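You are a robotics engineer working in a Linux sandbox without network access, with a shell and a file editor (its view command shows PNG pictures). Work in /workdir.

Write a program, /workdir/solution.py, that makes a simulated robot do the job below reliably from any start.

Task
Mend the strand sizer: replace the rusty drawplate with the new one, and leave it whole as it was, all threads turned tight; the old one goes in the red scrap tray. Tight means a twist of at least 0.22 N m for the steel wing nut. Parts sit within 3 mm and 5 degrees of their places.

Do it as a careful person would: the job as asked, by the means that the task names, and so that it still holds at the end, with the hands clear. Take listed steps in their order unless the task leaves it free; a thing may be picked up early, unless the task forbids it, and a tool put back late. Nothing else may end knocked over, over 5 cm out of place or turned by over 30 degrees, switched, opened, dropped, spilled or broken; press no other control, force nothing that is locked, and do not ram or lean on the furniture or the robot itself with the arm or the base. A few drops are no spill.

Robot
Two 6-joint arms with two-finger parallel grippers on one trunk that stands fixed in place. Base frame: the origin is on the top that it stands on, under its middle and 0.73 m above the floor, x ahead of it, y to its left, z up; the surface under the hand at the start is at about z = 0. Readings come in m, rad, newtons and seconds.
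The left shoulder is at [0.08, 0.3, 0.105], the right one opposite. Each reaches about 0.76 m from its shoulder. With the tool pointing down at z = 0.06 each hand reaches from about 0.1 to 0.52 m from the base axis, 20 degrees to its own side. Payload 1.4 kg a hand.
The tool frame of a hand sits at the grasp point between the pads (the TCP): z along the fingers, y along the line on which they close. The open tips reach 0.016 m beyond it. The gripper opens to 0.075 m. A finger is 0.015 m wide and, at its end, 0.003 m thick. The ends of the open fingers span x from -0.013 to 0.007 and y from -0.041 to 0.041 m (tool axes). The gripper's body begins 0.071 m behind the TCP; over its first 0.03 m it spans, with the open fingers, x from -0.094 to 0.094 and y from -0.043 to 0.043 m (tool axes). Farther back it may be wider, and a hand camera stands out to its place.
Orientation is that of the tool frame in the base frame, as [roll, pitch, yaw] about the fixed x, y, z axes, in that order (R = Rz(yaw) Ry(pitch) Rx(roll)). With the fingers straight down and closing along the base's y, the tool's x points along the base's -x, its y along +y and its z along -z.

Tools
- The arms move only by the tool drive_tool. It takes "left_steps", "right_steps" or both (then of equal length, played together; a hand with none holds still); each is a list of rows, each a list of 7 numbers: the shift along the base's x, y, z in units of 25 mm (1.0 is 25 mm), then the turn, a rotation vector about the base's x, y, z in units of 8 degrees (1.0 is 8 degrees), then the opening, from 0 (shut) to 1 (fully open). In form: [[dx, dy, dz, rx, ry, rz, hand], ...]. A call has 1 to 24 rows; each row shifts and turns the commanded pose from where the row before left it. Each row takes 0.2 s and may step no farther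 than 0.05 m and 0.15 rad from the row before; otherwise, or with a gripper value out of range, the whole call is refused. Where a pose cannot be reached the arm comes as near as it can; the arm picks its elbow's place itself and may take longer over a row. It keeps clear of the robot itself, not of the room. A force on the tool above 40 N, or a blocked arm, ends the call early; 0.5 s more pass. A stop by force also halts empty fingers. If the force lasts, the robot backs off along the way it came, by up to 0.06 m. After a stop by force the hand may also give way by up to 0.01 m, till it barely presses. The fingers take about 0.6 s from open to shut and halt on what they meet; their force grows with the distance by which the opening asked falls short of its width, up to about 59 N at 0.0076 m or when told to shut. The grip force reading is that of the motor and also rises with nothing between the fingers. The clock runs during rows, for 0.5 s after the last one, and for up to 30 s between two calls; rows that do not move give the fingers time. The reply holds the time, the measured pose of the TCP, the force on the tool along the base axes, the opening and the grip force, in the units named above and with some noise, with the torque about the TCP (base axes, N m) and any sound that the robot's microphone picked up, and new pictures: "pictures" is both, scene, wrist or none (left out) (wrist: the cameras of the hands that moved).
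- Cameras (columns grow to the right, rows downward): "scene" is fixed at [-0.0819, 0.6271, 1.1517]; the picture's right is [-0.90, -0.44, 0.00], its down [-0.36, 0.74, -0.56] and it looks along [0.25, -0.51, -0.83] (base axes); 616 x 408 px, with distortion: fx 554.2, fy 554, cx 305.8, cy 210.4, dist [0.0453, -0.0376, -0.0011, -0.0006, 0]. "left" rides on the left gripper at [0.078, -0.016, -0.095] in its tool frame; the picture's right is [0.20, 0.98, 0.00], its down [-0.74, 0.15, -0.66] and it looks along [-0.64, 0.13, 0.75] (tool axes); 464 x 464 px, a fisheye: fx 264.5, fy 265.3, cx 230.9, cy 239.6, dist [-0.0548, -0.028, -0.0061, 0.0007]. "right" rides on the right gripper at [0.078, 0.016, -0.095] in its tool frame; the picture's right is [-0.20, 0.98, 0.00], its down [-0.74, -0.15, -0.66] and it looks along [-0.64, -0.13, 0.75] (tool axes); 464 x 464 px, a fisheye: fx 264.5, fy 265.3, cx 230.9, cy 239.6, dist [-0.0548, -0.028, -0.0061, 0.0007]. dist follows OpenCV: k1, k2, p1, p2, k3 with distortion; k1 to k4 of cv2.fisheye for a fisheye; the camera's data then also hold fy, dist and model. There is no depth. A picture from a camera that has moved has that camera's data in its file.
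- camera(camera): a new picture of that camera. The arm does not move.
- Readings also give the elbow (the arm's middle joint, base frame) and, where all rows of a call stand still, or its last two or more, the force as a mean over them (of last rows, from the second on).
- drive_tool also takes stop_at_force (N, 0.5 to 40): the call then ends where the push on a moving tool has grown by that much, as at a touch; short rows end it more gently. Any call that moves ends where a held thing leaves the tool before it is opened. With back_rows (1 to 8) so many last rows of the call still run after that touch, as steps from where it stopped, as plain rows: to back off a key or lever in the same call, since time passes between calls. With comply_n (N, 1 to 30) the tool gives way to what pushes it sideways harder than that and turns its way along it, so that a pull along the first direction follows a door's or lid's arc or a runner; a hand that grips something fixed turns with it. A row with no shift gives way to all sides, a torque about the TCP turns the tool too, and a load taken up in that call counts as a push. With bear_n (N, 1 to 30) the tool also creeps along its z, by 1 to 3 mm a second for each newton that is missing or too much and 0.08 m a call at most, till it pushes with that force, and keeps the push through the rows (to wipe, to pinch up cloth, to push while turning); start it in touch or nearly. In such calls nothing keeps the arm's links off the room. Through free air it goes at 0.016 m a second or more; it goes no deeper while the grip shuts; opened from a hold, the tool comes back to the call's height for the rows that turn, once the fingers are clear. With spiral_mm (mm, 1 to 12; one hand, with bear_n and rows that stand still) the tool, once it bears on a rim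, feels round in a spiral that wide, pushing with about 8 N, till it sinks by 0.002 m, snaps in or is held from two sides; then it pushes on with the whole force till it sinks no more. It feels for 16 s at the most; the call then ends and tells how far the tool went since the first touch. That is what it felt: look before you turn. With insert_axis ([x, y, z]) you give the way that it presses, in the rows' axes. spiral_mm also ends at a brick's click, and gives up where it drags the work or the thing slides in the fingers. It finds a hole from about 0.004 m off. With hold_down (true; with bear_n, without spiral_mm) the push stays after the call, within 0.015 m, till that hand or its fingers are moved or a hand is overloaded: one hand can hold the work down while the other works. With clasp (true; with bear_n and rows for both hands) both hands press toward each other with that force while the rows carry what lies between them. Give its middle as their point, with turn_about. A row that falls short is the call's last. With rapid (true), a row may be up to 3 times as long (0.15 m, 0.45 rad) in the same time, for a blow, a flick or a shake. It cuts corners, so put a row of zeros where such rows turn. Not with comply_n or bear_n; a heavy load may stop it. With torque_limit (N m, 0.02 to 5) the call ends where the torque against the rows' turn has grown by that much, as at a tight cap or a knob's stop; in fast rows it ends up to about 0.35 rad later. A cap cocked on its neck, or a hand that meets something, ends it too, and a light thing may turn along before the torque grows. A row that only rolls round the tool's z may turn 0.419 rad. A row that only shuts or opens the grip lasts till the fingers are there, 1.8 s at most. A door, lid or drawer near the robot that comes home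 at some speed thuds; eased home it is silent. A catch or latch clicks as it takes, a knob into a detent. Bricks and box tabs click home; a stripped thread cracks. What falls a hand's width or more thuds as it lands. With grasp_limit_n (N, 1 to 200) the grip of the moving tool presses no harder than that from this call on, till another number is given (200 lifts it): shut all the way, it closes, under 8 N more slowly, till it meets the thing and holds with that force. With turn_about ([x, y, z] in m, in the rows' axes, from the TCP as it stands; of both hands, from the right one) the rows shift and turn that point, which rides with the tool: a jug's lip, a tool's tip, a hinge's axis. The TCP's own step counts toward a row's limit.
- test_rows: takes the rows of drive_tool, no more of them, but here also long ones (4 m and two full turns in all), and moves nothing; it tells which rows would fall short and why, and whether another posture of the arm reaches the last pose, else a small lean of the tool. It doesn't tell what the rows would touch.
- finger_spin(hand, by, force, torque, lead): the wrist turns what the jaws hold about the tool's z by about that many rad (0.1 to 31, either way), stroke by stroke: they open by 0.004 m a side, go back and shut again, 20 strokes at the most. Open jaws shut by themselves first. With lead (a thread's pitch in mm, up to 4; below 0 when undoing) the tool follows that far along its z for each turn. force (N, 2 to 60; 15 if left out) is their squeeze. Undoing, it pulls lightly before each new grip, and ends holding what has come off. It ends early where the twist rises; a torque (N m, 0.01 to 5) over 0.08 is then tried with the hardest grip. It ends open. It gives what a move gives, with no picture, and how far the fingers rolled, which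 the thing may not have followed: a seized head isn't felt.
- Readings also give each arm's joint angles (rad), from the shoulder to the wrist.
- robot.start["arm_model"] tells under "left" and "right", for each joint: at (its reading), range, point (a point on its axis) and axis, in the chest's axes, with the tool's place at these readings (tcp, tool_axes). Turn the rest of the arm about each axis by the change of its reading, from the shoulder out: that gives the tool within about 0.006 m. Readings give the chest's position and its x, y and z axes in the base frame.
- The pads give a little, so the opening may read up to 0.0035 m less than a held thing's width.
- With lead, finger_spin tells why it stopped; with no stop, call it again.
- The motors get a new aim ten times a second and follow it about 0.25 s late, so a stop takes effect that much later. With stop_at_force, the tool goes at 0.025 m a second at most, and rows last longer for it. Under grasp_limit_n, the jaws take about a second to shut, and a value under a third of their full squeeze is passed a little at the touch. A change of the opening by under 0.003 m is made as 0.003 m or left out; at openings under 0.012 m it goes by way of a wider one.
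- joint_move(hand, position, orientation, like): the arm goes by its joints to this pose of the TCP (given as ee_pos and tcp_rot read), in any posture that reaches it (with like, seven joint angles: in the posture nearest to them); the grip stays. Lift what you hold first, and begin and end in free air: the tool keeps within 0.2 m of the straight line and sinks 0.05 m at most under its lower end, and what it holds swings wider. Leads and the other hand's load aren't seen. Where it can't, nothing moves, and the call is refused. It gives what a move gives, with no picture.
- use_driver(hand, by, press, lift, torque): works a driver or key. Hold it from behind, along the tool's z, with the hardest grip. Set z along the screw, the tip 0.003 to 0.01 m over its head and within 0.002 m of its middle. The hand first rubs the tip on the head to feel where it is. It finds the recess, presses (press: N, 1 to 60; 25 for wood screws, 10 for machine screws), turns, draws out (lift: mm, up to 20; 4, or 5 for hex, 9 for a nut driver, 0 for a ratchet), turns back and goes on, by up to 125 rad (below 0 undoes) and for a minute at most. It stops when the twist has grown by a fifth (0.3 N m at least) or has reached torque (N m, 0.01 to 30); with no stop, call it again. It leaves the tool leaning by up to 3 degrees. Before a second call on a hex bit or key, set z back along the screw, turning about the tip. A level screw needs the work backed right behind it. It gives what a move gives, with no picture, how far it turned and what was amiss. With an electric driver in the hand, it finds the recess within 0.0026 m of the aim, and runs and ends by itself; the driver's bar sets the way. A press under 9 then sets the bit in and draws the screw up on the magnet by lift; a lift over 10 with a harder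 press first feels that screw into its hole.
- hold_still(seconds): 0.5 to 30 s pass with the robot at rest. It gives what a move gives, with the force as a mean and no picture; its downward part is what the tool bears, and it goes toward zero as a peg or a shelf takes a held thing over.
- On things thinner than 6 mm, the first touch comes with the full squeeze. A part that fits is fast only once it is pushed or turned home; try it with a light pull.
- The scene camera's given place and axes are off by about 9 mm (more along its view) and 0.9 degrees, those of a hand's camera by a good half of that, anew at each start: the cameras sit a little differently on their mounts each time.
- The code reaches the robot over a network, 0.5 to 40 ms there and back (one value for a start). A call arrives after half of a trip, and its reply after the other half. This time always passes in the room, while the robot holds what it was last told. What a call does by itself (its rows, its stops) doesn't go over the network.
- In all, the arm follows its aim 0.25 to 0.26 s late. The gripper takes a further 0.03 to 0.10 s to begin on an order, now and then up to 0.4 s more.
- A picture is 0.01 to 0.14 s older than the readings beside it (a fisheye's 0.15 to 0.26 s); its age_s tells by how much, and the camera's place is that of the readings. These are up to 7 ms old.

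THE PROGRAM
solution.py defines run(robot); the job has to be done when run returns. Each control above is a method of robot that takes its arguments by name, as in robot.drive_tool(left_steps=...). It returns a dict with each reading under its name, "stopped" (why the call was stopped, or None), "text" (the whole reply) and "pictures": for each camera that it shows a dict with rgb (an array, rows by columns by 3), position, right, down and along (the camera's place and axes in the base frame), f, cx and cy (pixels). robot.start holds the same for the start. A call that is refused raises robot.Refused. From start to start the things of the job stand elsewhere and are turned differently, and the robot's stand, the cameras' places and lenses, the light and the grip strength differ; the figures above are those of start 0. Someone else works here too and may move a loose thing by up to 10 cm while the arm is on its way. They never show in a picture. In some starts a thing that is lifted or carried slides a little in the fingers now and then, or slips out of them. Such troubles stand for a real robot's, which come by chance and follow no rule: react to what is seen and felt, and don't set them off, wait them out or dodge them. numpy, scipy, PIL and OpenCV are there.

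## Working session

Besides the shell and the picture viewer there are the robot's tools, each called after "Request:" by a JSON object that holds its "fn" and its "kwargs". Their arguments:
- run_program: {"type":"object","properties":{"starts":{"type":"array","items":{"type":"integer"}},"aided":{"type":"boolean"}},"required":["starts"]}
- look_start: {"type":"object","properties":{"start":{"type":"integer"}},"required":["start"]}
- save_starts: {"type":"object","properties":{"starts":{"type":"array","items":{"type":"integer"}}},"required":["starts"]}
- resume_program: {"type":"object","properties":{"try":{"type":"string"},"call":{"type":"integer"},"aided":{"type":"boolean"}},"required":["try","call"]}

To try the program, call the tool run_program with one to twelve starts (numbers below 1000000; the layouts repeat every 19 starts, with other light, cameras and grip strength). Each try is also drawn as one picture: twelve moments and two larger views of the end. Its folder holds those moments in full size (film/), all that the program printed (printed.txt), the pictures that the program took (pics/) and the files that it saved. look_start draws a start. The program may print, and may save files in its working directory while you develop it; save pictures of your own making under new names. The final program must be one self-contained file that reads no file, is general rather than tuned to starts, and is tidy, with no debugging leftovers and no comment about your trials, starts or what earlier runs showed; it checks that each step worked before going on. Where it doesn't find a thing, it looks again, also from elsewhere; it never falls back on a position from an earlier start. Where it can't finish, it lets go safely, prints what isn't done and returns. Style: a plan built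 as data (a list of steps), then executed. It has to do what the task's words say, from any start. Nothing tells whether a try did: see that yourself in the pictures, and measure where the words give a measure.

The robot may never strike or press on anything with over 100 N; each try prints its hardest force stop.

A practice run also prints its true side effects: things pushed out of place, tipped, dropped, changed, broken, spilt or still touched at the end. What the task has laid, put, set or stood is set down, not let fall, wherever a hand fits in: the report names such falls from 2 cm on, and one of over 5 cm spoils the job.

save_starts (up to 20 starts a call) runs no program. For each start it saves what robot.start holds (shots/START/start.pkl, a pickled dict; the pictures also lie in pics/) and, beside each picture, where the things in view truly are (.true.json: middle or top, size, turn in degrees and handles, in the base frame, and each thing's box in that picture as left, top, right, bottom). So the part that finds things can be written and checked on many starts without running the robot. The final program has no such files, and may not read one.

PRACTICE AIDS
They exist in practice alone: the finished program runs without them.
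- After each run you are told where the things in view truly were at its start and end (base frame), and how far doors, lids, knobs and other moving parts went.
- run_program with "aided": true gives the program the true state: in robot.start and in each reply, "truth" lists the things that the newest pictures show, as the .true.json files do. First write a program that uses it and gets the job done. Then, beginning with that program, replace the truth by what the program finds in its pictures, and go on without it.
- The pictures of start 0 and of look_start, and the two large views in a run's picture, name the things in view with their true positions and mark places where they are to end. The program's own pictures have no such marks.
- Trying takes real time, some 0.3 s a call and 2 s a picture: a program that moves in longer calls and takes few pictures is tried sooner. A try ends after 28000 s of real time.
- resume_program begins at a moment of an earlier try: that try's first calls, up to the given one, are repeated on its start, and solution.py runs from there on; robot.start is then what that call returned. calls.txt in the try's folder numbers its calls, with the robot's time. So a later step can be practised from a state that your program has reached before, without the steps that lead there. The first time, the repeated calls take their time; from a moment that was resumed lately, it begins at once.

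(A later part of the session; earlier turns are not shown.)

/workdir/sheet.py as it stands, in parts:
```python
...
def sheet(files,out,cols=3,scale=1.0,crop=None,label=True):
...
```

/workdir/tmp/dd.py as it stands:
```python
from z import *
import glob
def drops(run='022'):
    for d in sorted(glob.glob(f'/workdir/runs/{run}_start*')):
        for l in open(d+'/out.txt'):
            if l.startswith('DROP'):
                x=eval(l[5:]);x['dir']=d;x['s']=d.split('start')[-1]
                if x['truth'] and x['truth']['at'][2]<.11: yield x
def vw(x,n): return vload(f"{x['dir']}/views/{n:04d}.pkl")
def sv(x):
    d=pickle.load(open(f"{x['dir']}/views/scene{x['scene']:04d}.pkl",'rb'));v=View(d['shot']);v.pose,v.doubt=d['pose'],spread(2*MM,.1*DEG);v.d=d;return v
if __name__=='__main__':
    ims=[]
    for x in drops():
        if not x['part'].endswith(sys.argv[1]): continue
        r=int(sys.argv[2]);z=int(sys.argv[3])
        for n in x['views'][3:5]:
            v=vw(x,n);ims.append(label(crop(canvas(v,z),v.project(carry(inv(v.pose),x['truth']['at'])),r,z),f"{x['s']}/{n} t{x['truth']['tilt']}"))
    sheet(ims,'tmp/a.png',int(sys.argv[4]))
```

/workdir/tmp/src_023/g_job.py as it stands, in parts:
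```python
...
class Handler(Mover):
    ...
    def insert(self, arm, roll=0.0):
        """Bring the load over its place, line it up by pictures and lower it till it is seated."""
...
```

```bash
cd /workdir && sed -n 346,700p src/g_job.py; cat dev.py; cat drops.py; cat show.sh; cat solution.py
```

```text
            least = at_cells(room, cells[:, None] + carry(place, part.points)).min(1)
            hand = swept([tool], grasp.opening)[hand_points(0)[:, 2] > -0.11]
            known = at_cells(charted, cells[:, None] + hand).all(1)
            roll = abs(wrap(arm.polar(tool)[2] + arm.azimuth(tool[:3, 3]) - azimuths))
            inward = -lean * np.cos(heading(tool[:3, 2]) - azimuths)
            cost = way - 2 * least.clip(0, 0.04) + 0.01 * roll + 0.05 * inward
            good = known & (least > 12 * MM) & (roll < 100 * DEG) & (inward < 0.2)
            options += [(value, shifted(place, at)) for value, at in zip(cost[good], cells[good])]
        awkward = []
        for _, place in sorted(options, key=lambda option: option[0]):
            if len(awkward) > 4 or any(np.linalg.norm((place - other)[:2, 3]) < 0.04 for other in awkward):
                continue
            tool = place @ inv(held)
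            tools = [tool, shifted(tool, EZ * 0.02), shifted(tool, self.above(part, place, tool))]
            tools += [shifted(levelled(tool), EZ * 0.01) for tool in tools[1:]]
            if bench.clearance(swept(tools, grasp.opening), part) > 18 * MM and max(map(arm.strain, tools)) < 0.1 * DEG:
                if arm.load is not part or self.route(arm, tools[3])[1] == 0:
                    return place
                awkward.append(place)
        if awkward:
            return awkward[0]
        raise Trouble(f"there is no bare place for the {part.name}")

    def set_down(self, arm, place, leeway=6 * MM):
        """Lower the load from just above a place till it bears there."""
        arm.settle(shifted(place @ inv(arm.held), EZ * 0.015), 2 * MM)
        if self.lower(arm, place @ inv(arm.held), 8 * MM) > leeway:
            self.bench.bare &= np.linalg.norm(GRID - place[:3, 3], axis=2) > arm.load.size.max()
            raise Trouble(f"something is in the way of the {arm.load.name}")

    def park(self, arm):
        """Set the load down on the bench. The bar's place is kept free for it."""
        part, bar, reserved = arm.load, self.bench.parts["clamp bar"], []
        if bar.mounted:
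            porter, grasp = self.choose(bar, self.freed(bar))
            reserved = [copy(bar)]
            reserved[0].place = self.parking(porter, bar, grasp, inv(grasp.tool))
        place = self.parking(arm, part, arm.grasp, arm.held, reserved)
        self.travel(arm, shifted(levelled(place @ inv(arm.held)), EZ * 0.03))
        self.bench.look(arm)
        self.set_down(arm, place)
        place = arm.tool @ arm.held
        if part.thin:
            self.lay_down(arm, place[:3, 0])
        else:
            self.release(arm, pose([*place[:2, 3], part.lowest(place)], upright(place)))
        self.watch(arm, part)

    @staticmethod
    def freed(part, by=6 * MM):
        """A part's place straight above its home, just free of the sizer."""
        return pose([*part.home[:2, 3], part.entry + by])

    def sidestep(self, arm):
        """Take a plate to the side of the sizer, so that it passes the studs at a distance."""
        beside = shifted(self.freed(arm.load, 10 * MM), EX * np.sign(arm.shoulder[0]) * 0.045)
        self.travel(arm, beside @ inv(arm.held))

    @staticmethod
    def aim(arm, place):
        """The tool pose that brings the load to a place. A round part keeps its turn."""
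        if arm.load.round:
            place = pose(place[:3, 3], upright(arm.tool @ arm.held))
        return place @ inv(arm.held)

    def insert(self, arm, roll=0.0):
        """Bring the load over its place, line it up by pictures and lower it till it is seated."""
        part = arm.load
        over = self.freed(part, 10 * MM) @ inv(arm.held)
        if part.thin and np.linalg.norm((arm.tool - over)[:2, 3]) > 0.01:
            self.sidestep(arm)
        self.travel(arm, arm.at_polar(over[2, 3], *arm.polar(over)[:2], roll) if part.round else over)
        for rise, within in ((7 * MM, MM), (4 * MM, 0.6 * MM)):
            self.bench.look(arm)
            arm.settle(self.aim(arm, self.freed(part, rise)), within)
        if self.lower(arm, self.aim(arm, self.freed(part, -4 * MM)), 2 * MM) > MM:
            raise Trouble(f"the {part.name} did not go in")
        if self.lower(arm, self.aim(arm, part.seat)) > 3.5 * MM:
            raise Trouble(f"the {part.name} stuck on its way down")


# ---------------------------------------------------------------- the steps of the job

STROKE_END, WINGS_PASS = 90 * DEG, 64 * MM


class Job(Handler):

    def take_off(self, part):
        """Set a part on the bench, unless it stands there already."""
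        if self.holder(part) or part.lowest(part.place) > 4 * MM or slant(part.place) > 3 * DEG:
            self.park(self.pick(part, self.freed(part)))

    def put_on(self, part):
        if not part.mounted:
            arm = self.take(part, self.freed(part), part.home)
            self.insert(arm)
            self.release(arm, part.home)
            if not self.bench.seated(self.bench.look(arm), part):
                self.bench.forget(part)
                raise Trouble(f"the {part.name} does not sit in its place")
        part.place, part.mounted = part.home, True

    def in_tray(self, part):
        corners = carry(inv(self.bench.tray.place) @ part.place, part.shape.corners)
        return (abs(corners) < self.bench.tray.size * (0.5, 0.5, 1) + 5 * MM).all()

    def scrap(self, part):
        """Lay the plate in the tray. If it has fallen in, one try is made to lay it down anew."""
        if self.holder(part) or part.fell or not self.in_tray(part):
            part.fell = False
            arm = self.pick(part, *[self.freed(part)] * part.mounted, self.bench.tray.place)
            if np.linalg.norm(arm.tool[:2, 3]) < 0.03 and not arm.grasp.makeshift:
                self.sidestep(arm)
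            self.into_tray(arm)
            self.watch(arm, part)
            if not self.in_tray(part):
                raise Trouble(f"the {part.name} does not lie in the tray")

    def into_tray(self, arm):
        tray, stance = self.bench.tray, self.stance(arm.load, arm.grasp, arm.held)
        foot = pose((0 if arm.grasp.makeshift else -24 * MM, 0, 4 * MM))
        stand = min((foot @ spin(turn) @ stance for turn in (0, np.pi)),
                    key=lambda stand: abs(arm.polar(tray.place @ stand @ inv(arm.held))[2]))
        self.travel(arm, shifted(tray.place @ stand, EZ * 0.04) @ inv(arm.held))
        view = self.bench.look(arm)
        if not self.bench.follow(view, tray):
            self.find(tray, view)
            raise Trouble("the tray is not where it was")
        arm.settle(shifted(tray.place @ stand, EZ * 0.03) @ inv(arm.held), 2 * MM)
        if self.lower(arm, tray.place @ stand @ inv(arm.held), 8 * MM) > 12 * MM:
            raise Trouble("the plate did not reach the tray's floor")
        self.lay_down(arm, tray.place[:3, 0])

    # ---- the wing nuts

    @staticmethod
    def on_nut(arm, part, roll):
        at = carry(part.place, part.grasps[0].tool[:3, 3])
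        return arm.at_polar(at[2], *arm.polar(pose(at))[:2], roll)

    def rolling(self, arm, part, to, lead=0.0):
        """The commands that roll the hand round a stud, rising by `lead` for each rad."""
        start = arm.polar(arm.tool)[2]
        rolls = np.linspace(start, to, 2 + int(abs(to - start) / 0.402))[1:]
        return arm.way(arm.aim, [shifted(self.on_nut(arm, part, roll), EZ * lead * (roll - start)) for roll in rolls])

    def stroke(self, arm, part, to, limit):
        """Turn a gripped nut along its thread. Tells why the turn stopped short, or None."""
        start, lead = arm.polar(arm.tool)[2], PITCH / (2 * np.pi)
        stopped = arm.drive(self.rolling(arm, part, to, lead), torque_limit=limit)
        turned = arm.polar(arm.tool)[2] - start
        part.place = shifted(part.place @ spin(turned), EZ * lead * turned)
        return stopped

    def regrip(self, arm, part, roll):
        """Open wide, roll back over the wings and take the hub again."""
        aims = [arm.aim] + self.rolling(arm, part, roll)
        arm.unhindered(arm.drive(aims, [WINGS_PASS / 0.075] * len(aims)))
        self.grip(arm, part, part.grasps[0])

    @staticmethod
    def wing_roll(arm, part, way):
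        """The roll at which the fingers lie along the wings, at the start of a stroke this way round."""
        roll = heading(part.place[:3, 0]) - arm.azimuth(part.place[:3, 3])
        return wrap(roll + way * 30 * DEG, np.pi) - way * 30 * DEG

    def take_hub(self, part, way):
        """Take a nut that is on its stud by its hub. Where the wings were misjudged, a light grip finds the way."""
        arm, grasp = self.nearest(part.place[:3, 3]), part.grasps[0]
        over = self.above(part, part.place, part.place @ grasp.tool)
        self.travel(arm, shifted(self.on_nut(arm, part, self.wing_roll(arm, part, way)), over))
        arm.open(WINGS_PASS)
        self.bench.look(arm)
        roll = arm.polar(arm.tool)[2]
        arm.settle(shifted(self.on_nut(arm, part, roll), over), 2 * MM)
        arm.unhindered(arm.creep(shifted(self.on_nut(arm, part, roll), EZ * 2 * MM), 12 * MM, stop_at_force=25))
        self.bench.follow_nut(self.bench.look(arm), part)
        for _ in range(7):
            roll = self.wing_roll(arm, part, way)
            arm.unhindered(arm.drive(self.rolling(arm, part, roll)))
            arm.settle(self.on_nut(arm, part, roll), MM)
            arm.open(0, grasp_limit_n=8)
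            if arm.gap < grasp.width - 6 * MM:
                self.bench.forget(part)
                raise Trouble(f"the {part.name} is not on its stud")
            if arm.gap < grasp.width + 1.5 * MM:
                self.grip(arm, part, grasp)
                return arm
            arm.open(WINGS_PASS)
            part.place = part.place @ spin(27 * DEG)
        raise Trouble(f"the fingers do not get at the hub of the {part.name}")

    @staticmethod
    def comes_off(arm):
        """Whether the gripped nut follows a light pull."""
        start, aim = arm.tool, arm.aim
        arm.creep(shifted(start, EZ * 7 * MM), 3.5 * MM)
        if arm.tool[2, 3] - start[2, 3] > 4 * MM:
            return True
        arm.drive(arm.line(arm.aim, aim, 7 * MM))
        return False

    def unscrew(self, part):
        if part.mounted:
            arm = self.take_hub(part, 1)
            for _ in range(20):
                stopped = self.stroke(arm, part, STROKE_END, 0.35)
                if (stopped or part.place[2, 3] > THREAD_TOP - 2 * MM) and self.comes_off(arm):
                    self.lift(arm, part, part.grasps[0], shifted(self.bench.forget(part), EZ * 6 * MM))
                    break
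                arm.unhindered(stopped)
                self.regrip(arm, part, -STROKE_END)
            else:
                raise Trouble(f"the {part.name} does not come off")
        self.take_off(part)

    def screw_on(self, part):
        if part.mounted:
            arm = self.take_hub(part, -1)
        else:
            arm = self.take(part, self.freed(part))
            self.insert(arm, STROKE_END)
            arm.relax()
            part.place, part.mounted, arm.load = pose(part.seat[:3, 3], upright(arm.tool @ arm.held)), True, None
        for _ in range(20):
            if self.stroke(arm, part, -STROKE_END, 0.3):
                break
            self.regrip(arm, part, STROKE_END)
        else:
            raise Trouble(f"the {part.name} does not get tight")
        if part.place[2, 3] > part.home[2, 3] + 3 * MM:
            raise Trouble(f"the {part.name} stopped short of its collar")
        self.tighten(arm, part)
        arm.relax()
        arm.open(part.grasps[0].width + 6 * MM, WINGS_PASS)
        arm.unhindered(arm.move(shifted(arm.tool, self.above(part, part.place, arm.tool)), stride=0.015))
        self.bench.follow_nut(self.bench.look(arm), part)

    @staticmethod
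    def tighten(arm, part):
        """Turn on in small steps till the twist is well over what is asked."""
        enough = max(arm.torque[2] + 0.35, 0.5)
        for _ in range(15):
            arm.unhindered(arm.drive([arm.aim @ spin(4 * DEG)] * 3))
            print('   tz', arm.torque[2], np.degrees(arm.polar(arm.tool)[2]))  # dev
            if arm.torque[2] > enough:
                return
        raise Trouble(f"the {part.name} does not get tight")

    # ---- going through the plan

    def clear_hands(self):
        """Bring each working hand up into free air; an empty one opens first."""
        for arm in self.arms:
            if arm.load:
                self.draw_up(arm)
            elif not arm.resting:
                arm.open(min(arm.gap + 0.02, 0.075))
                arm.move(shifted(arm.tool, EZ * np.clip(0.155 - arm.tool[2, 3], 0.005, 0.05)), stride=0.015)

    def recover(self, afresh):
        """After a trouble: free the hands and find what is lost. To start `afresh`, a load is set down."""
        self.clear_hands()
        for arm in self.arms:
            if afresh and arm.load and not arm.load.thin:
                self.park(arm)
        for part in self.bench.parts.values():
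            if part.place is None and not self.holder(part) and not (part is self.bench.new and self.bench.racked):
                self.seek(part)
                if part.off_seat() < 4 * MM:
                    part.place, part.mounted = pose(part.seat[:3, 3], part.place if part.round else None), True

    def attempt(self, action, *arguments):
        """Do something, and anew after each trouble. Tells whether it is done."""
        for tried in range(8):
            try:
                if tried:
                    self.recover(afresh=tried % 3 == 0)
                action(*arguments)
                return True
            except (Trouble, self.robot.Refused, ValueError, cv2.error) as trouble:
                print(f"Trouble: {trouble}")
                import traceback; traceback.print_exc() if not isinstance(trouble, Trouble) else 0  # dev
        return False

    def let_go(self):
        """Set down what is held, and draw both hands back."""
        self.clear_hands()
        for arm in self.arms:
            if arm.load:
                self.park(arm)
        self.withdraw()


PLAN = [
    ("survey", None),
    ("unscrew", "right wing nut"),
    ("unscrew", "left wing nut"),
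    ("take_off", "left collar"),
    ("take_off", "right collar"),
    ("take_off", "clamp bar"),
    ("scrap", "rusty plate"),
    ("put_on", "new plate"),
    ("put_on", "clamp bar"),
    ("put_on", "right collar"),
    ("put_on", "left collar"),
    ("screw_on", "left wing nut"),
    ("screw_on", "right wing nut"),
    ("withdraw", None),
]


def run(robot):
    job = Job(robot)
    for index, (step, name) in enumerate(PLAN):
        if not job.attempt(getattr(job, step), *([job.bench.parts[name]] if name else [])):
            job.attempt(job.let_go)
            print("Not done:", "; ".join(f"{step} {name or ''}".replace("_", " ").strip() for step, name in PLAN[index:]))
            return
    print("The sizer is mended, and the rusty plate lies in the scrap tray.")
"""dev harness: runs PLAN steps with checkpoints, logs and overlays"""
from dv import *
import os, traceback, g_job, f_bench, c_view
from g_job import *
SKIP=('left_','right_','chest','clock','right joints','left joints','stops so','taken')
class Rec:
    def __init__(s,robot,n0=0): s.robot=robot;s.start=robot.start;s.Refused=robot.Refused;s.log=[('start',{},robot.start)];s.truth=robot.start.get('truth');s.n=n0;s.clock=0
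    def __getattr__(s,n):
        def f(**k):
            r=getattr(s.robot,n)(**k);s.n+=1;s.log.append((n,k,{a:b for a,b in r.items() if a!='pictures' or KEEP}));s.clock=r.get('clock',s.clock)
            if r.get('truth'): s.truth=r['truth']
            ex=[l for l in r['text'].split('\n') if l and not l.startswith(SKIP)]
            if ex and n!='camera': print('   !',s.n,[e[:95] for e in ex])
            return r
        return f
KEEP=False
G=dict(R=None,fits=[],view=None,job=None,origin=None)
_fit=Fit.__init__
def fit_init(self,view,*a,**k):
    _fit(self,view,*a,**k);self.view=view;G['fits'].append(self)
Fit.__init__=fit_init
def flush():
    v=G['view']
    if v is None: return
    im=canvas(v,2);best={}
    for f in G['fits']:
        if f.view is v and hasattr(f,'good'):
            k=len(f.outline.view.size)*0+f.nplanes
            if k not in best or f.match>=best[k].match: best[k]=f
    for f in best.values(): drawfit(im,f)
    cv2.imwrite(f'v{v.n:04d}.jpg',label(im,f'{v.n} '+' '.join(f'{f.match:.2f}/{f.count}' for f in best.values())))
    G['fits']=[];G['view']=None
def fit_init2(self,view,shape,*a,**k):
    self.nplanes=len(shape.planes);fit_init(self,view,shape,*a,**k)
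Fit.__init__=fit_init2
_pic=Arm.picture
def picture(self):
    flush();r=self.robot.camera(camera=self.side)['pictures'][self.side];v=View(r);v.n=G['R'].n;G['view']=v;v.shot=r;return v
Arm.picture=picture
_sv=Mover.scene_view
def scene_view(self):
    flush();v=_sv(self);v.n=G['R'].n;G['view']=v;return v
Mover.scene_view=scene_view
_look=Bench.look
def look(self,arm):
    t0=arm.tool;h0=arm.held;v=_look(self,arm)
    s=f'  look {v.n} {arm.side} tool {arm.tool[:3,3]*1000} located {getattr(v,"located",None)} jump {np.r_[(arm.tool-t0)[:3,3]*1000,np.degrees(rotvec(arm.tool@inv(t0)))]}'
    if arm.load: s+=f'\n       felt {getattr(v,"felt",None)} held {arm.held[:3,3]*1000} change {mmdeg(six_of(inv(h0)@arm.held))} at {mmdeg(six_of(arm.tool@arm.held))}'
    print(s);truth()
    os.makedirs('views',exist_ok=True)
    pickle.dump(dict(shot=v.shot,pose=v.pose,doubt=v.doubt,hand=arm.hand,gap=arm.gap,side=arm.side,load=arm.load and arm.load.name,held=arm.held,
        places={t.name:t.place for t in self.things()},mounted={p.name:p.mounted for p in self.parts.values()},truth=G['R'].truth,origin=G['origin']),open(f'views/{v.n:04d}.pkl','wb'))
    return v
Bench.look=look
def truth():
    R=G['R']
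    if not R.truth: return
    if G['origin'] is None:
        c=[t['centre'] for t in R.truth if t['name']=='green clamp bar']
        if c: G['origin']=np.array([c[0][0],c[0][1],0])
    if G['origin'] is None: return
    now={(t['name'][-9:],*np.round((np.array(t['centre'])-G['origin'])*1000).astype(int).tolist(),t['yaw'],t['tilt']) for t in R.truth if 'centre' in t}
    seen=G.setdefault('seen',set());new=now-seen;seen|=now
    if new: print('       truth',sorted(new))
def traced(cls,name,show=lambda s,a,r:''):
    old=getattr(cls,name);static=isinstance(cls.__dict__[name],staticmethod)
    def f(self,*a,**k):
        r=old(*a,**k) if static else old(self,*a,**k)
        if G['R']: print(f'  {name} #{G["R"].n} t={G["R"].clock}',show(self,a,r))
        return r
    setattr(cls,name,f)
def st(arm): return f'tool {arm.tool[:3,3]*1000} roll {np.degrees(arm.polar(arm.tool)[2]):.0f} lag {(arm.reading-arm.aim)[:3,3]*1000} F {arm.force} Tz {arm.torque[2]:.2f} gap {arm.gap*1000:.1f}'
traced(Handler,'choose',lambda s,a,r:f'{a[0].name} {r[0].side} {r[1].tool[:3,3]*1000} w {r[1].width*1000:.0f}/{r[1].opening*1000:.0f} makeshift {r[1].makeshift:.2f} lean {np.degrees(slant(a[0].place@r[1].tool)):.0f} roll {np.degrees(r[0].polar(a[0].place@r[1].tool)[2]):.0f}')
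traced(Handler,'parking',lambda s,a,r:f'{a[1].name} {mmdeg(six_of(r))}')
traced(Handler,'lower',lambda s,a,r:f'above {r*1000:.1f} '+st(a[0]))
traced(Handler,'lift',lambda s,a,r:st(a[0]))
traced(Mover,'go',lambda s,a,r:st(a[0]))
traced(Job,'stroke',lambda s,a,r:f'{r} z {a[1].place[2,3]*1000:.1f} '+st(a[0]))
traced(Job,'comes_off',lambda s,a,r:f'{r} '+st(a[0]))
traced(Job,'tighten',lambda s,a,r:st(a[0]))
traced(Arm,'settle',lambda s,a,r:f'miss {s.miss(a[0])*1000:.1f} '+st(s))
for nm in ('follow','find','follow_nut','seated'): traced(Bench,nm,lambda s,a,r:f'{a[1].name} {r} '+(f'{mmdeg(six_of(a[1].place))}' if a[1].place is not None else ''))
def where(p): return f'{p.place[:3,3]*1000} tilt {np.degrees(np.arccos(p.place[2,2].clip(-1,1))):.0f}' if p.place is not None else None
traced(Bench,'identify',lambda s,a,r:f'{a[1].name} near {a[2][0][:3,3]*1000} {r} merit {s.last[0]:.2f} {where(a[1])}')
traced(Bench,'oddities',lambda s,a,r:f'view {getattr(a[0],"n",0)} '+' '.join(f'{m*1e6:.0f}@{(p*1000).round()}' for m,p in r))
traced(Handler,'release',lambda s,a,r:st(a[0]))
traced(Handler,'grip',lambda s,a,r:st(a[0]))
def save(job,name):
    rs=[(a,a.robot,a.reply) for a in job.arms];R=job.robot;job.robot=None
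    for a,_,r in rs: a.robot=None;a.reply={k:v for k,v in r.items() if k!='pictures'}
    pickle.dump((job,R.n,G['origin']),open(name,'wb'));job.robot=R
    for a,_,r in rs: a.robot=R;a.reply=r
def load(name,robot):
    job,n,G['origin']=pickle.load(open(name,'rb'));R=Rec(robot,n);job.robot=R
    fresh=Bench()
    for a in job.arms: a.__dict__.setdefault('grasp',None)
    for old,new in zip([job.bench.sizer,job.bench.robot,job.bench.tray,job.bench.rack,job.bench.leaflet,*job.bench.parts.values()],[fresh.sizer,fresh.robot,fresh.tray,fresh.rack,fresh.leaflet,*fresh.parts.values()]):
        keep={k:v for k,v in old.__dict__.items() if k in('place','mounted')};old.__dict__.update(new.__dict__);old.__dict__.update(keep)
    for a in job.arms: a.robot=R
    return job,R
def run_steps(robot,first=0,last=99,ck=None,extra=None,before=None):
    sys.stdout=open('out.txt','w',buffering=1);t0=time.time()
    if ck: job,R=load(f'/workdir/runs/{ck}/ck{first}.pkl',robot)
    else: R=Rec(robot);job=None
    G['R']=R;truth()
    try:
        job=job or Job(R)
        if extra: extra(job,R)
        else:
          for i,(step,name) in list(enumerate(PLAN))[first:last]:
            print(f'== {i} {step} {name} call {R.n} t={R.clock} real {time.time()-t0:.0f}')
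            if before: before(job,i)
            if not job.attempt(getattr(job,step),*([job.bench.parts[name]] if name else [])):
                print('GAVE UP',i,step,name,file=sys.__stdout__);print('GAVE UP')
                if not before: job.let_go();break
            if before: before(job,-1)
            save(job,f'ck{i+1}.pkl')
    except Exception as e:
        traceback.print_exc(file=sys.stdout);print('FAILED',repr(e),file=sys.__stdout__)
    finally:
        flush();print('real',time.time()-t0,'cpu',time.process_time());pickle.dump(R.log,open('log.pkl','wb'));sys.stdout=sys.__stdout__
        if job and before: before(job,-1)
        if job: save(job,'end.pkl')
"""dev: let parts go in mid air or on their side, and let the plan recover"""
import dev
from dev import *
def hook(schedule,seed):
    """schedule: {step index: 'drop'|'tip'}"""
    rng=np.random.default_rng(seed)
    def before(job,i):
        for a in job.arms: a.__dict__.pop('drive',None)
        for k in ('stance','set_down'): job.__dict__.pop(k,None)
        kind=schedule.get(i)
        if kind=='drop':
            for arm in job.arms:
                def drive(aims,grips=None,arm=arm,**k):
                    if arm.load and np.linalg.norm((aims[-1]-arm.aim)[:2,3])>.03:
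                        for a in job.arms: a.__dict__.pop('drive',None)
                        row=int(rng.integers(0,max(1,len(aims)-1)));aims=aims[:row+1]+aims[row:row+1]*6
                        grips=[arm.grip]*row+[(arm.grasp.width+.012)/.075]*3+[0]*4
                        print('LET GO',arm.load.name,'row',row)
                    return Arm.drive(arm,aims,grips,**k)
                arm.drive=drive
        if kind=='tip':
            name=PLAN[i][1]
            def stance(part,grasp,held):
                if part.name!=name: return Handler.stance(None,part,grasp,held)
                return shifted(part.laid(rot(inv(held)[:3,0]*rng.choice([-1,1])*(72 if name=='clamp bar' else 68)*DEG)),EZ*.02)
            def set_down(arm,place):
                del job.stance,job.set_down
                print('TIP',name);arm.settle(place@inv(arm.held),2*MM);arm.open(arm.grasp.width+.012,arm.grasp.width+.02)
                load,arm.load=arm.load,None
                clear=shifted(arm.tool,-arm.tool[:3,2]*.04+EZ*.01);arm.move(clear,levelled(clear));arm.load=load;arm.open(0,0)
            job.stance,job.set_down=stance,set_down
    return before
#!/bin/bash
# show.sh rundir [from-pattern [to-pattern]]
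sed -n "/${2:-==}/,/${3:-^real}/p" runs/$1/out.txt | grep -v 'File\|\^\^\|~~~' | sed "s/[\"']stopped in row \([0-9]*\) [^:]*: the force on the tool changed.*/touch \1/; s/  */ /g; s/\[ /[/g; s/ \]/]/g" | cut -c1-190
import sys,os; sys.path.insert(0,'/workdir')
import dev, drops
S={76:{},77:{},87:{},
   78:{1:'tip',3:'tip',6:'drop'},79:{2:'tip',4:'tip',8:'drop'},80:{1:'drop',5:'tip',9:'drop'},81:{3:'tip',5:'drop',11:'drop'},
   82:{1:'tip',4:'drop',6:'drop'},83:{2:'drop',3:'drop',5:'tip'},84:{2:'tip',4:'tip',12:'drop'},85:{1:'drop',6:'drop',10:'drop'},86:{3:'tip',5:'drop',8:'drop'}}
def run(robot):
    s=int(os.getcwd().split('start')[-1])
    dev.run_steps(robot,0,99,before=drops.hook(S[s],s) if S.get(s) else None)
```

```bash
cd /workdir && cat ed.py build.py; ls runs | tail -15; ./show.sh 023_start85 '== 7' '== 8' | head -120
```

```text
def sub(p,a,b):
    p=p if '/' in p or p.endswith('.py') else {'a':'src/a_geom.py','b':'src/b_solids.py','c':'src/c_view.py','d':'src/d_things.py','e':'src/e_arm.py','f':'src/f_bench.py','g':'src/g_job.py'}[p]
    s=open(p).read();assert s.count(a)==1,(p,s.count(a),a);open(p,'w').write(s.replace(a,b))
def cut(p,a,b,new):
    """replace from marker a up to (not including) marker b"""
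    p=p if '/' in p or p.endswith('.py') else {'a':'src/a_geom.py','b':'src/b_solids.py','c':'src/c_view.py','d':'src/d_things.py','e':'src/e_arm.py','f':'src/f_bench.py','g':'src/g_job.py'}[p]
    s=open(p).read();assert s.count(a)==1,(p,s.count(a),a);i=s.index(a);j=s.index(b,i+1) if b else len(s);open(p,'w').write(s[:i]+new+s[j:])
"""concatenate src/*.py into solution.py"""
import glob,sys
HEAD=open('src/head.txt').read()
parts=[]
for f in sorted(glob.glob('src/[a-z]_*.py')):
    parts.append(''.join(l for l in open(f) if not l.rstrip().endswith('# dev')).strip('\n')+'\n')
open(sys.argv[1] if len(sys.argv)>1 else 'solution.py','w').write(HEAD+'\n'+'\n\n'.join(parts))
022_start69
022_start70
022_start74
023_start76
023_start77
023_start78
023_start79
023_start80
023_start81
023_start82
023_start83
023_start84
023_start85
023_start86
023_start87
== 7 put_on new plate call 472 t=839.2 real 2092
 choose #472 t=839.2 new plate right [0. -15. 50.] w 3/24 makeshift 0.00 lean 5 roll 68
 go #474 t=845.0 tool [-9.34 280.62 165.23] roll 1 lag [0.8 -1.1 0.1] F [0.8 0.61 -0.2] Tz -0.01 gap 75.0
 go #476 t=849.1 tool [-2.93 -265.56 84.92] roll 68 lag [-0.2 -0.3 -1.6] F [-0.1 -0.3 1.1] Tz -0.02 gap 42.9
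 look 478 right tool [-3.84 -266.45 83.83] located False jump [0. 0. 0. 0. 0. 0.]
 follow #478 t=850.0 new plate True [-1.61 -250.18 6.39 0. 0. -0.14]
 settle #479 t=851.1 miss 1.7 tool [-0.85 -263.75 86.93] roll 68 lag [-0.3 0.2 -2.7] F [-0.79 -0.81 -0.4] Tz -0.02 gap 23.7
 look 481 right tool [-1.96 -266.62 58.74] located False jump [0. 0. 0. 0. 0. 0.]
 follow #481 t=852.7 new plate True [-1.08 -250.52 5.62 0. -0. -0.18]
 settle #482 t=853.9 miss 0.8 tool [-1.62 -265.02 55.8] roll 68 lag [-1. -0.7 -2.2] F [-1.6 -0.01 -0.2] Tz 0.04 gap 23.7
 grip #483 t=855.0 tool [-1.72 -265.01 55.81] roll 68 lag [-1.1 -0.7 -2.2] F [-0.7 0.59 3.7] Tz 0.03 gap 2.1
 look 485 right tool [-1.13 -264.19 81.31] located False jump [0. 0. 0. 0. 0. 0.]
 felt 1 held [-11.22 -0.48 53.87] change [-0.24 1.4 -2.49 -0.98 0.38 -0.27] at [-0.83 -248.36 28.61 -1.04 0.51 -0.49]
 truth [('drawplate', 1, -249, 59, -90.0, 0)]
 lift #485 t=856.5 tool [-1.13 -264.19 81.31] roll 68 lag [-0.5 0.1 -2.7] F [-0.5 -0.3 -1.5] Tz 0.01 gap 2.1
 go #488 t=862.9 tool [-49.59 -16.29 143.49] roll 28 lag [-4. 0.4 1.1] F [-1.98 -2.81 -3.4] Tz 0.01 gap 2.1
 go #489 t=864.1 tool [-1.41 -16.03 139.1] roll 33 lag [-0.8 0.7 -3.3] F [-1.88 -2.81 -3.] Tz -0.01 gap 2.1
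 look 490 right tool [-4.05 -15.81 138.19] located True jump [-2.64 0.22 -0.91 -0.14 0.47 0.06]
 felt True held [-11.36 -0.51 53.86] change [0.03 0.13 0.02 -0.03 0.05 -0.12] at [-3.61 0.79 85.71 -0.38 0.35 -0.34]
 truth [('drawplate', -2, -1, 116, -90.0, 1)]
 settle #492 t=866.0 miss 0.6 tool [-0.64 -17.29 139.88] roll 34 lag [-2. -0.3 -2.5] F [-0.98 -2.61 -1.9] Tz 0.03 gap 2.1
 look 493 right tool [0.25 -17.26 139.72] located True jump [0.89 0.03 -0.16 0.03 -0.13 0.08]
 felt True held [-11.37 -0.54 53.86] change [0.03 0.02 0. 0. -0.07 0.1] at [1.13 -0.22 87.38 0.09 -0.32 0.25]
 truth [('drawplate', 0, -2, 117, -90.0, 1)]
 settle #498 t=869.9 miss 1.0 tool [-1.12 -17.36 135.69] roll 34 lag [-1.2 0.5 -2.9] F [2.68 3.42 -0.1] Tz -0.01 gap 2.1
 ! 499 [touch 5
 lower #499 t=871.8 above 2.4 tool [-1.71 -18.36 130.79] roll 34 lag [0. 0. 0.] F [-1.58 -2.81 -2.] Tz 0.02 gap 2.1
Trouble: the new plate did not go in
 go #501 t=873.5 tool [1.28 -15.64 142.28] roll 34 lag [1.9 1.3 -0.1] F [-1.78 -2.41 -1.6] Tz -0.02 gap 2.1
 look 502 right tool [1.15 -15.83 141.69] located True jump [-0.13 -0.19 -0.59 -0.09 0.08 0.]
 felt True held [-11.35 -0.56 53.87] change [0.02 -0.02 -0.01 0.03 -0.02 -0.] at [1.62 0.95 89.26 -0.14 0.18 0.12]
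 truth [('drawplate', 1, 0, 119, -90.0, 1)]
 settle #504 t=875.3 miss 0.5 tool [-0.74 -17.17 139.72] roll 34 lag [2. 1.6 -1.1] F [-0.89 -2.01 -2.] Tz 0.02 gap 2.1
 look 505 right tool [-0.07 -17.42 139.39] located True jump [0.68 -0.25 -0.33 -0.03 -0.06 -0.]
 felt True held [-11.41 -0.53 53.87] change [-0.02 0.06 0.01 -0. 0.04 -0.04] at [0.56 -0.36 87.04 0.09 0.12 -0.22]
 settle #510 t=879.3 miss 0.9 tool [0.01 -17.28 136.19] roll 34 lag [2.1 1.9 0.1] F [-1.09 -1.61 -2.2] Tz -0.03 gap 2.1
 ! 511 [touch 5
 lower #511 t=880.9 above 2.3 tool [-1.21 -18.71 130.71] roll 34 lag [0. 0. 0.] F [-1.49 -2.01 -1.2] Tz -0.02 gap 2.1
Trouble: the new plate did not go in
 go #513 t=882.6 tool [-0.26 -16.19 142.52] roll 34 lag [0.4 0.8 0.1] F [-0.59 -1. -2.8] Tz -0.03 gap 2.1
 look 514 right tool [-0.78 -16. 142.32] located True jump [-0.52 0.19 -0.2 0.02 0.1 0.04]
 felt True held [-11.4 -0.52 53.87] change [-0.01 -0.01 -0.01 0. -0.01 0.03] at [-0.21 1.27 90.04 0.35 0.04 0.22]
 truth [('drawplate', -1, 0, 120, -90.0, 1)]
 settle #518 t=885.9 miss 0.6 tool [-0.39 -17.13 139.07] roll 34 lag [0.4 1.5 -2.2] F [0.79 1.61 -1.5] Tz -0.03 gap 2.1
 look 519 right tool [-0.93 -17.01 138.75] located True jump [-0.54 0.11 -0.32 -0.02 0.11 0.01]
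 felt True held [-11.41 -0.51 53.87] change [-0.01 0.02 -0. -0.03 -0.01 0.02] at [-0.63 0.12 86.41 0.14 0.29 0.26]
 truth [('drawplate', -1, -1, 116, -90.0, 1)]
 settle #524 t=890.0 miss 1.0 tool [-0.35 -16.89 137.36] roll 34 lag [0.2 1.6 1.9] F [0.5 -0.7 -1.6] Tz -0.01 gap 2.1
 ! 526 [touch 3
 lower #526 t=892.0 above 3.5 tool [-1.15 -18.16 131.85] roll 34 lag [0. 0. 0.] F [-0.59 -1.9 -2.5] Tz 0.01 gap 2.1
Trouble: the new plate did not go in
 go #528 t=893.7 tool [-0.06 -15.77 140.65] roll 34 lag [0.5 1.2 -1.8] F [-1.78 -3.51 -2.3] Tz -0.01 gap 2.1
 look 529 right tool [-0.06 -16.53 140.33] located True jump [0. -0.76 -0.32 -0.17 0.06 0.01]
 felt True held [-11.45 -0.56 53.87] change [0.05 0.04 0.01 -0.04 -0.02 0.01] at [0.8 0.43 87.93 -0.14 -0.16 -0.09]
 truth [('drawplate', 0, -1, 118, -90.0, 1)]
 settle #531 t=895.5 miss 0.9 tool [-0.49 -16.67 140.04] roll 34 lag [0.2 0.3 -2.3] F [-1.38 -2.51 -2.7] Tz 0.06 gap 2.1
 look 532 right tool [-0.8 -16.56 139.62] located True jump [-0.3 0.11 -0.42 -0.01 0.07 0.03]
 felt True held [-11.44 -0.56 53.88] change [-0.01 -0.01 -0. -0.04 -0.04 0.06] at [-0.33 0.77 87.34 0.23 0.19 0.1]
 truth [('drawplate', -1, 0, 117, -90.0, 1)]
 settle #537 t=899.6 miss 1.2 tool [-0.9 -17.27 135.25] roll 34 lag [0.9 -0.2 -2.8] F [0.51 -1.1 -1.2] Tz -0.03 gap 2.1
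 lower #538 t=901.1 above -1.5 tool [-0.97 -15.7 126.86] roll 34 lag [0.5 1.2 -2.4] F [1.19 1.41 -0.7] Tz 0.01 gap 2.1
 ! 540 [touch 6
 lower #540 t=905.5 above -1.5 tool [-0.88 -14.08 75.18] roll 34 lag [0. 0. 0.] F [-2.18 -2.32 -0.8] Tz -0.01 gap 2.1
 release #543 t=908.9 tool [-2.35 -17.35 114.15] roll 34 lag [-0.7 -2.5 0.5] F [-1.3 -0.21 -1.1] Tz 0.02 gap 24.0
 look 544 right tool [-2.17 -17.11 112.12] located True jump [0.17 0.24 -2.04 -0.07 0.04 0.12]
 truth [('drawplate', 0, -1, 52, -90.0, 0)]
 seated #544 t=908.9 new plate False [0. 0. 24.3 0. 0. 0.]
Trouble: the new plate does not sit in its place
 go #548 t=916.7 tool [-26.69 -386.91 165.59] roll 0 lag [0. -0.2 -0.1] F [1.3 -0.49 0.3] Tz 0.01 gap 44.1
 go #551 t=924.2 tool [-6.06 -20.56 151.27] roll -57 lag [0.7 -1.7 -0.8] F [0.81 -1.49 0.1] Tz 0.00 gap 75.0
 look 552 left tool [-7.51 -20.08 151.66] located True jump [-1.45 0.49 0.39 0.1 0.18 0.26]
 go #553 t=926.6 tool [14.65 -15.22 152.02] roll -1 lag [1.3 -0.1 0.2] F [-0.8 0.29 -1.] Tz 0.02 gap 75.0
 look 554 left tool [14.81 -15.6 151.09] located True jump [0.16 -0.38 -0.92 0.06 -0.07 -0.67]
 go #555 t=929.2 tool [21.05 2.76 150.41] roll 58 lag [0.8 -0.7 -1.8] F [-0.71 1.59 -0.5] Tz -0.03 gap 75.0
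 look 556 left tool [20.67 2.36 150.73] located True jump [-0.39 -0.4 0.31 -0.07 -0.08 -0.46]
 identify #556 t=929.2 new plate near [0. 0. 24.3] True merit 1.25 [0.79 -0.51 25.18] tilt 0
== 8 put_on clamp bar call 556 t=929.2 real 2353
```

```bash
cd /workdir && cat tmp/z.py tmp/lost.py; cat dv.py | head -60
```

```text
import sys; sys.path.insert(0,'/workdir')
from dv import *
from f_bench import *
def vload(p):
    d=pickle.load(open(p,'rb'));v=View(d['shot']);v.pose,v.doubt=d['pose'],d['doubt'];v.blinds=[(fingers(d['gap']),d['hand']),(PALM,d['hand'])];v.d=d;return v
def crop(im,c,r,s): 
    c=np.round(np.array(c)*s).astype(int)+r*s;return np.ascontiguousarray(cv2.copyMakeBorder(im,*[r*s]*4,0)[c[1]-r*s:c[1]+r*s,c[0]-r*s:c[0]+r*s])
if __name__=='__main__':
    ims=[]
    for n in (20,23,25,83,86,93):
        v=vload(f'runs/017_start3/views/{n:04d}.pkl');d=v.d
        P=d['hand']@d['held'] if d['load'] else inv(v.pose)@d['places']['right wing nut']
        ims.append(crop(canvas(v,5),v.project(carry(P,[0,0,.012])),58,5))
    sheet(ims,'tmp/a.png',3)
from dd import *
import f_bench
from f_bench import *
def bench_of(v,part):
    b=Bench()
    for t in [b.sizer,b.tray,b.rack,b.leaflet,*b.parts.values()]: t.place=v.d['places'].get(t.name)
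    for p in b.parts.values(): p.mounted=v.d['mounted'][p.name]
    b.robot.place=pose(-v.d['origin']);b.parts[part].place=None
    return b
def expected(self,view):
    """What each second pixel should show: the point, its colour, and whether it is well inside a surface."""
    pixels=np.stack(np.meshgrid(*[np.arange(0,n,2.0) for n in view.size]),-1)
    rays=view.rays(pixels.reshape(-1,2));seen=view.shows(pixels).ravel()
    things=view.blinds+[(t.shape,inv(view.pose)@t.place) for t in [self.robot,*self.things()]]
    depth,colour=np.full(len(rays),np.inf),np.full(len(rays),-1)
    for k in np.array_split(np.flatnonzero(seen),8): depth[k],colour[k]=cast(things,rays[k])
    ways=rays@view.pose[:3,:3].T
    floor=view.pose[2,3]/np.maximum(-ways[:,2],1e-3)
    colour=np.where(seen&(floor<depth),len(COLOURS),colour);depth=np.minimum(depth,floor)
    points=view.pose[:3,3]+ways*depth[:,None]
    return points.reshape(*pixels.shape[:2],3),depth.reshape(pixels.shape[:2]),colour.reshape(pixels.shape[:2])
def oddities(self,view,part):
    points,depth,colour=expected(self,view)
    def inside(*names,by=2):
        m=np.isin(colour,[(COLOURS+['top']).index(n) for n in names]).astype(np.uint8);return cv2.erode(m,np.ones((2*by+1,2*by+1),np.uint8))>0
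    tint=np.linalg.norm(view.tint,axis=2)
    if part.colour=='steel':
        level=np.log(view.smooth.mean(2)+20)
        usual=np.log(cv2.medianBlur(view.smooth.mean(2).clip(0,255).astype(np.uint8),21 if view.fisheye else 11)+20.)
        plain=cv2.erode((tint<.2).astype(np.uint8),np.ones((3,3),np.uint8))
        odd=((abs(level-usual)-.08)/.15).clip(0,1)*plain
        odd=odd[::2,::2]*inside('top')+plain[::2,::2]*inside('wood','green','red',by=1)*.7
    else:
        odd=view.coloured(part.colour)[::2,::2]*inside(*[c for c in COLOURS+['top'] if c not in(part.colour,'black','grey')],by=1)
    area=odd*(2*depth/view.focal[0])**2
    down=(view.pose[2,3]-points[...,2])/depth
    ok=(down>.55)&(abs(points[...,:2])<.5).all(-1)&(area>0)
    P,w=points[ok],area[ok]
    out=[]
    r=part.size.max()/2
    from scipy.spatial import cKDTree
    while len(P)>0 and len(out)<4:
        T=cKDTree(P);mass=np.array([w[i].sum() for i in T.query_ball_point(P[::3],r)]);k=mass.argmax()*3
        near=np.linalg.norm(P-P[k],axis=1)<r*1.3;c=np.average(P[near],0,w[near]);out.append((mass.max()*1e6,c));P,w=P[~near],w[~near]
    return out,odd
if __name__=='__main__':
    ims=[]
    for x in drops():
        if not x['part'].endswith(sys.argv[1]): continue
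        c=np.array(x['truth']['at']);row=[]
        for v in [sv(x)]+[vw(x,n) for n in x['views']]:
            b=bench_of(v,x['part']);t0=time.time();o,odd=oddities(b,v,b.parts[x['part']])
            d=[np.linalg.norm((p-c)[:2])<.028 for m,p in o]
            k=d.index(True) if True in d else None
            false=max([m for (m,p),g in zip(o,d) if not g],default=0)
            row.append(f"{o[k][0]:4.0f}/{false:<4.0f}" if k is not None else f"   -/{false:<4.0f}")
            if k!=0 and v.fisheye and len(ims)<12:
                im=canvas(v,1);im[...,2]=np.maximum(im[...,2],cv2.resize(odd.astype(np.float32),None,fx=2,fy=2)*255);cv2.circle(im,tuple(v.project(carry(inv(v.pose),c)).astype(int).tolist()),40,(0,255,255));ims.append(im)
        print(x['s'],x['truth']['tilt'],(c*1000).round(),*row,round(time.time()-t0,1))
    sheet(ims,'tmp/a.png',4)
import sys; sys.path[:0]=['/workdir/src','/workdir']
import pickle, time
from c_view import *
from sheet import sheet
np.set_printoptions(precision=2,suppress=True,linewidth=170)
def toolpose(r,h): return pose(r[h+'_ee_pos'],Rotation.from_euler('xyz',r[h+'_tcp_rot']).as_matrix())
def canvas(view,s=2): return cv2.resize(np.clip(view.rgb[...,::-1],0,255).astype(np.uint8),None,fx=s,fy=s,interpolation=cv2.INTER_CUBIC)
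def dots(im,px,col,s=2,r=1):
    for p in px: cv2.circle(im,tuple(np.round(((p+.5)*s-.5)*16).astype(int).tolist()),int(r*16),col,-1,cv2.LINE_AA,4)
def drawshape(im,view,shape,place,others=(),col=(255,0,255),s=2,r=0.7):
    o=Outline(view,shape,place,others,margin=0.5); dots(im,o.pixels(place),col,s,r)
def drawfit(im,f,s=2,r=0.8):
    if not hasattr(f,'good'): return
    px=f.outline.pixels(f.place); dots(im,px[f.good],(0,255,0),s,r); dots(im,px[~f.good],(0,0,255),s,r)
def mmdeg(x): return np.r_[x[:3]*1000,np.degrees(x[3:])]
def label(im,t): cv2.putText(im,str(t),(3,18),0,.6,(0,255,255),2); return im
```

```bash
cd /workdir; for d in runs/02[123]_start*; do n=$(grep -c 'new plate did not go in' $d/out.txt 2>/dev/null); m=$(grep -c '== 8' $d/out.txt 2>/dev/null); echo -n "$(basename $d):$n/$m "; done
```

```text
021_start38:0/1 021_start39:0/1 021_start40:0/1 021_start42:0/1 021_start43:0/1 021_start45:0/1 021_start46:0/1 021_start47:0/1 021_start48:0/0 021_start49:0/0 021_start51:0/1 021_start53:0/1 022_start57:0/0 022_start58:0/0 022_start59:0/0 022_start60:0/0 022_start61:0/0 022_start63:0/0 022_start64:0/0 022_start65:0/0 022_start68:0/0 022_start69:0/0 022_start70:0/0 022_start74:0/0 023_start76:0/0 023_start77:0/1 023_start78:0/0 023_start79:0/0 023_start80:2/1 023_start81:0/0 023_start82:0/0 023_start83:1/1 023_start84:0/0 023_start85:3/1 023_start86:0/0 023_start87:0/1 
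```

```bash
cd /workdir && cat > tmp/t.py <<'E'
import sys; sys.path.insert(0,'/workdir/tmp')
from z import *
ims=[]
for run,n in (('023_start85',478),('023_start85',481),('023_start85',485),('023_start85',493),('023_start85',544),('023_start85',554)):
    ims.append(cv2.imread(f'runs/{run}/v{n:04d}.jpg')[100:900,60:860])
sheet(ims,'tmp/a.png',3)
E
python3 tmp/t.py; cat sheet.py
```

```text
import cv2, numpy as np, sys
def sheet(files,out,cols=3,scale=1.0,crop=None,label=True):
    ims=[]
    for f in files:
        im=cv2.imread(f) if isinstance(f,str) else f
        if crop: im=im[crop[1]:crop[3],crop[0]:crop[2]]
        im=cv2.resize(im,None,fx=scale,fy=scale,interpolation=cv2.INTER_CUBIC)
        if isinstance(f,str) and label: cv2.putText(im,f.split('/')[-1][:-4],(3,14),0,0.5,(0,255,255),1)
        ims.append(im)
    H=max(i.shape[0] for i in ims); W=max(i.shape[1] for i in ims)
    ims=[cv2.copyMakeBorder(i,0,H-i.shape[0],0,W-i.shape[1],0) for i in ims]
    cols=min(cols,len(ims))
    while len(ims)%cols: ims.append(np.zeros_like(ims[0]))
    cv2.imwrite(out,np.vstack([np.hstack(ims[i:i+cols]) for i in range(0,len(ims),cols)]))
if __name__=='__main__':
    sheet(sys.argv[4:],sys.argv[1],int(sys.argv[2]),float(sys.argv[3]))
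```

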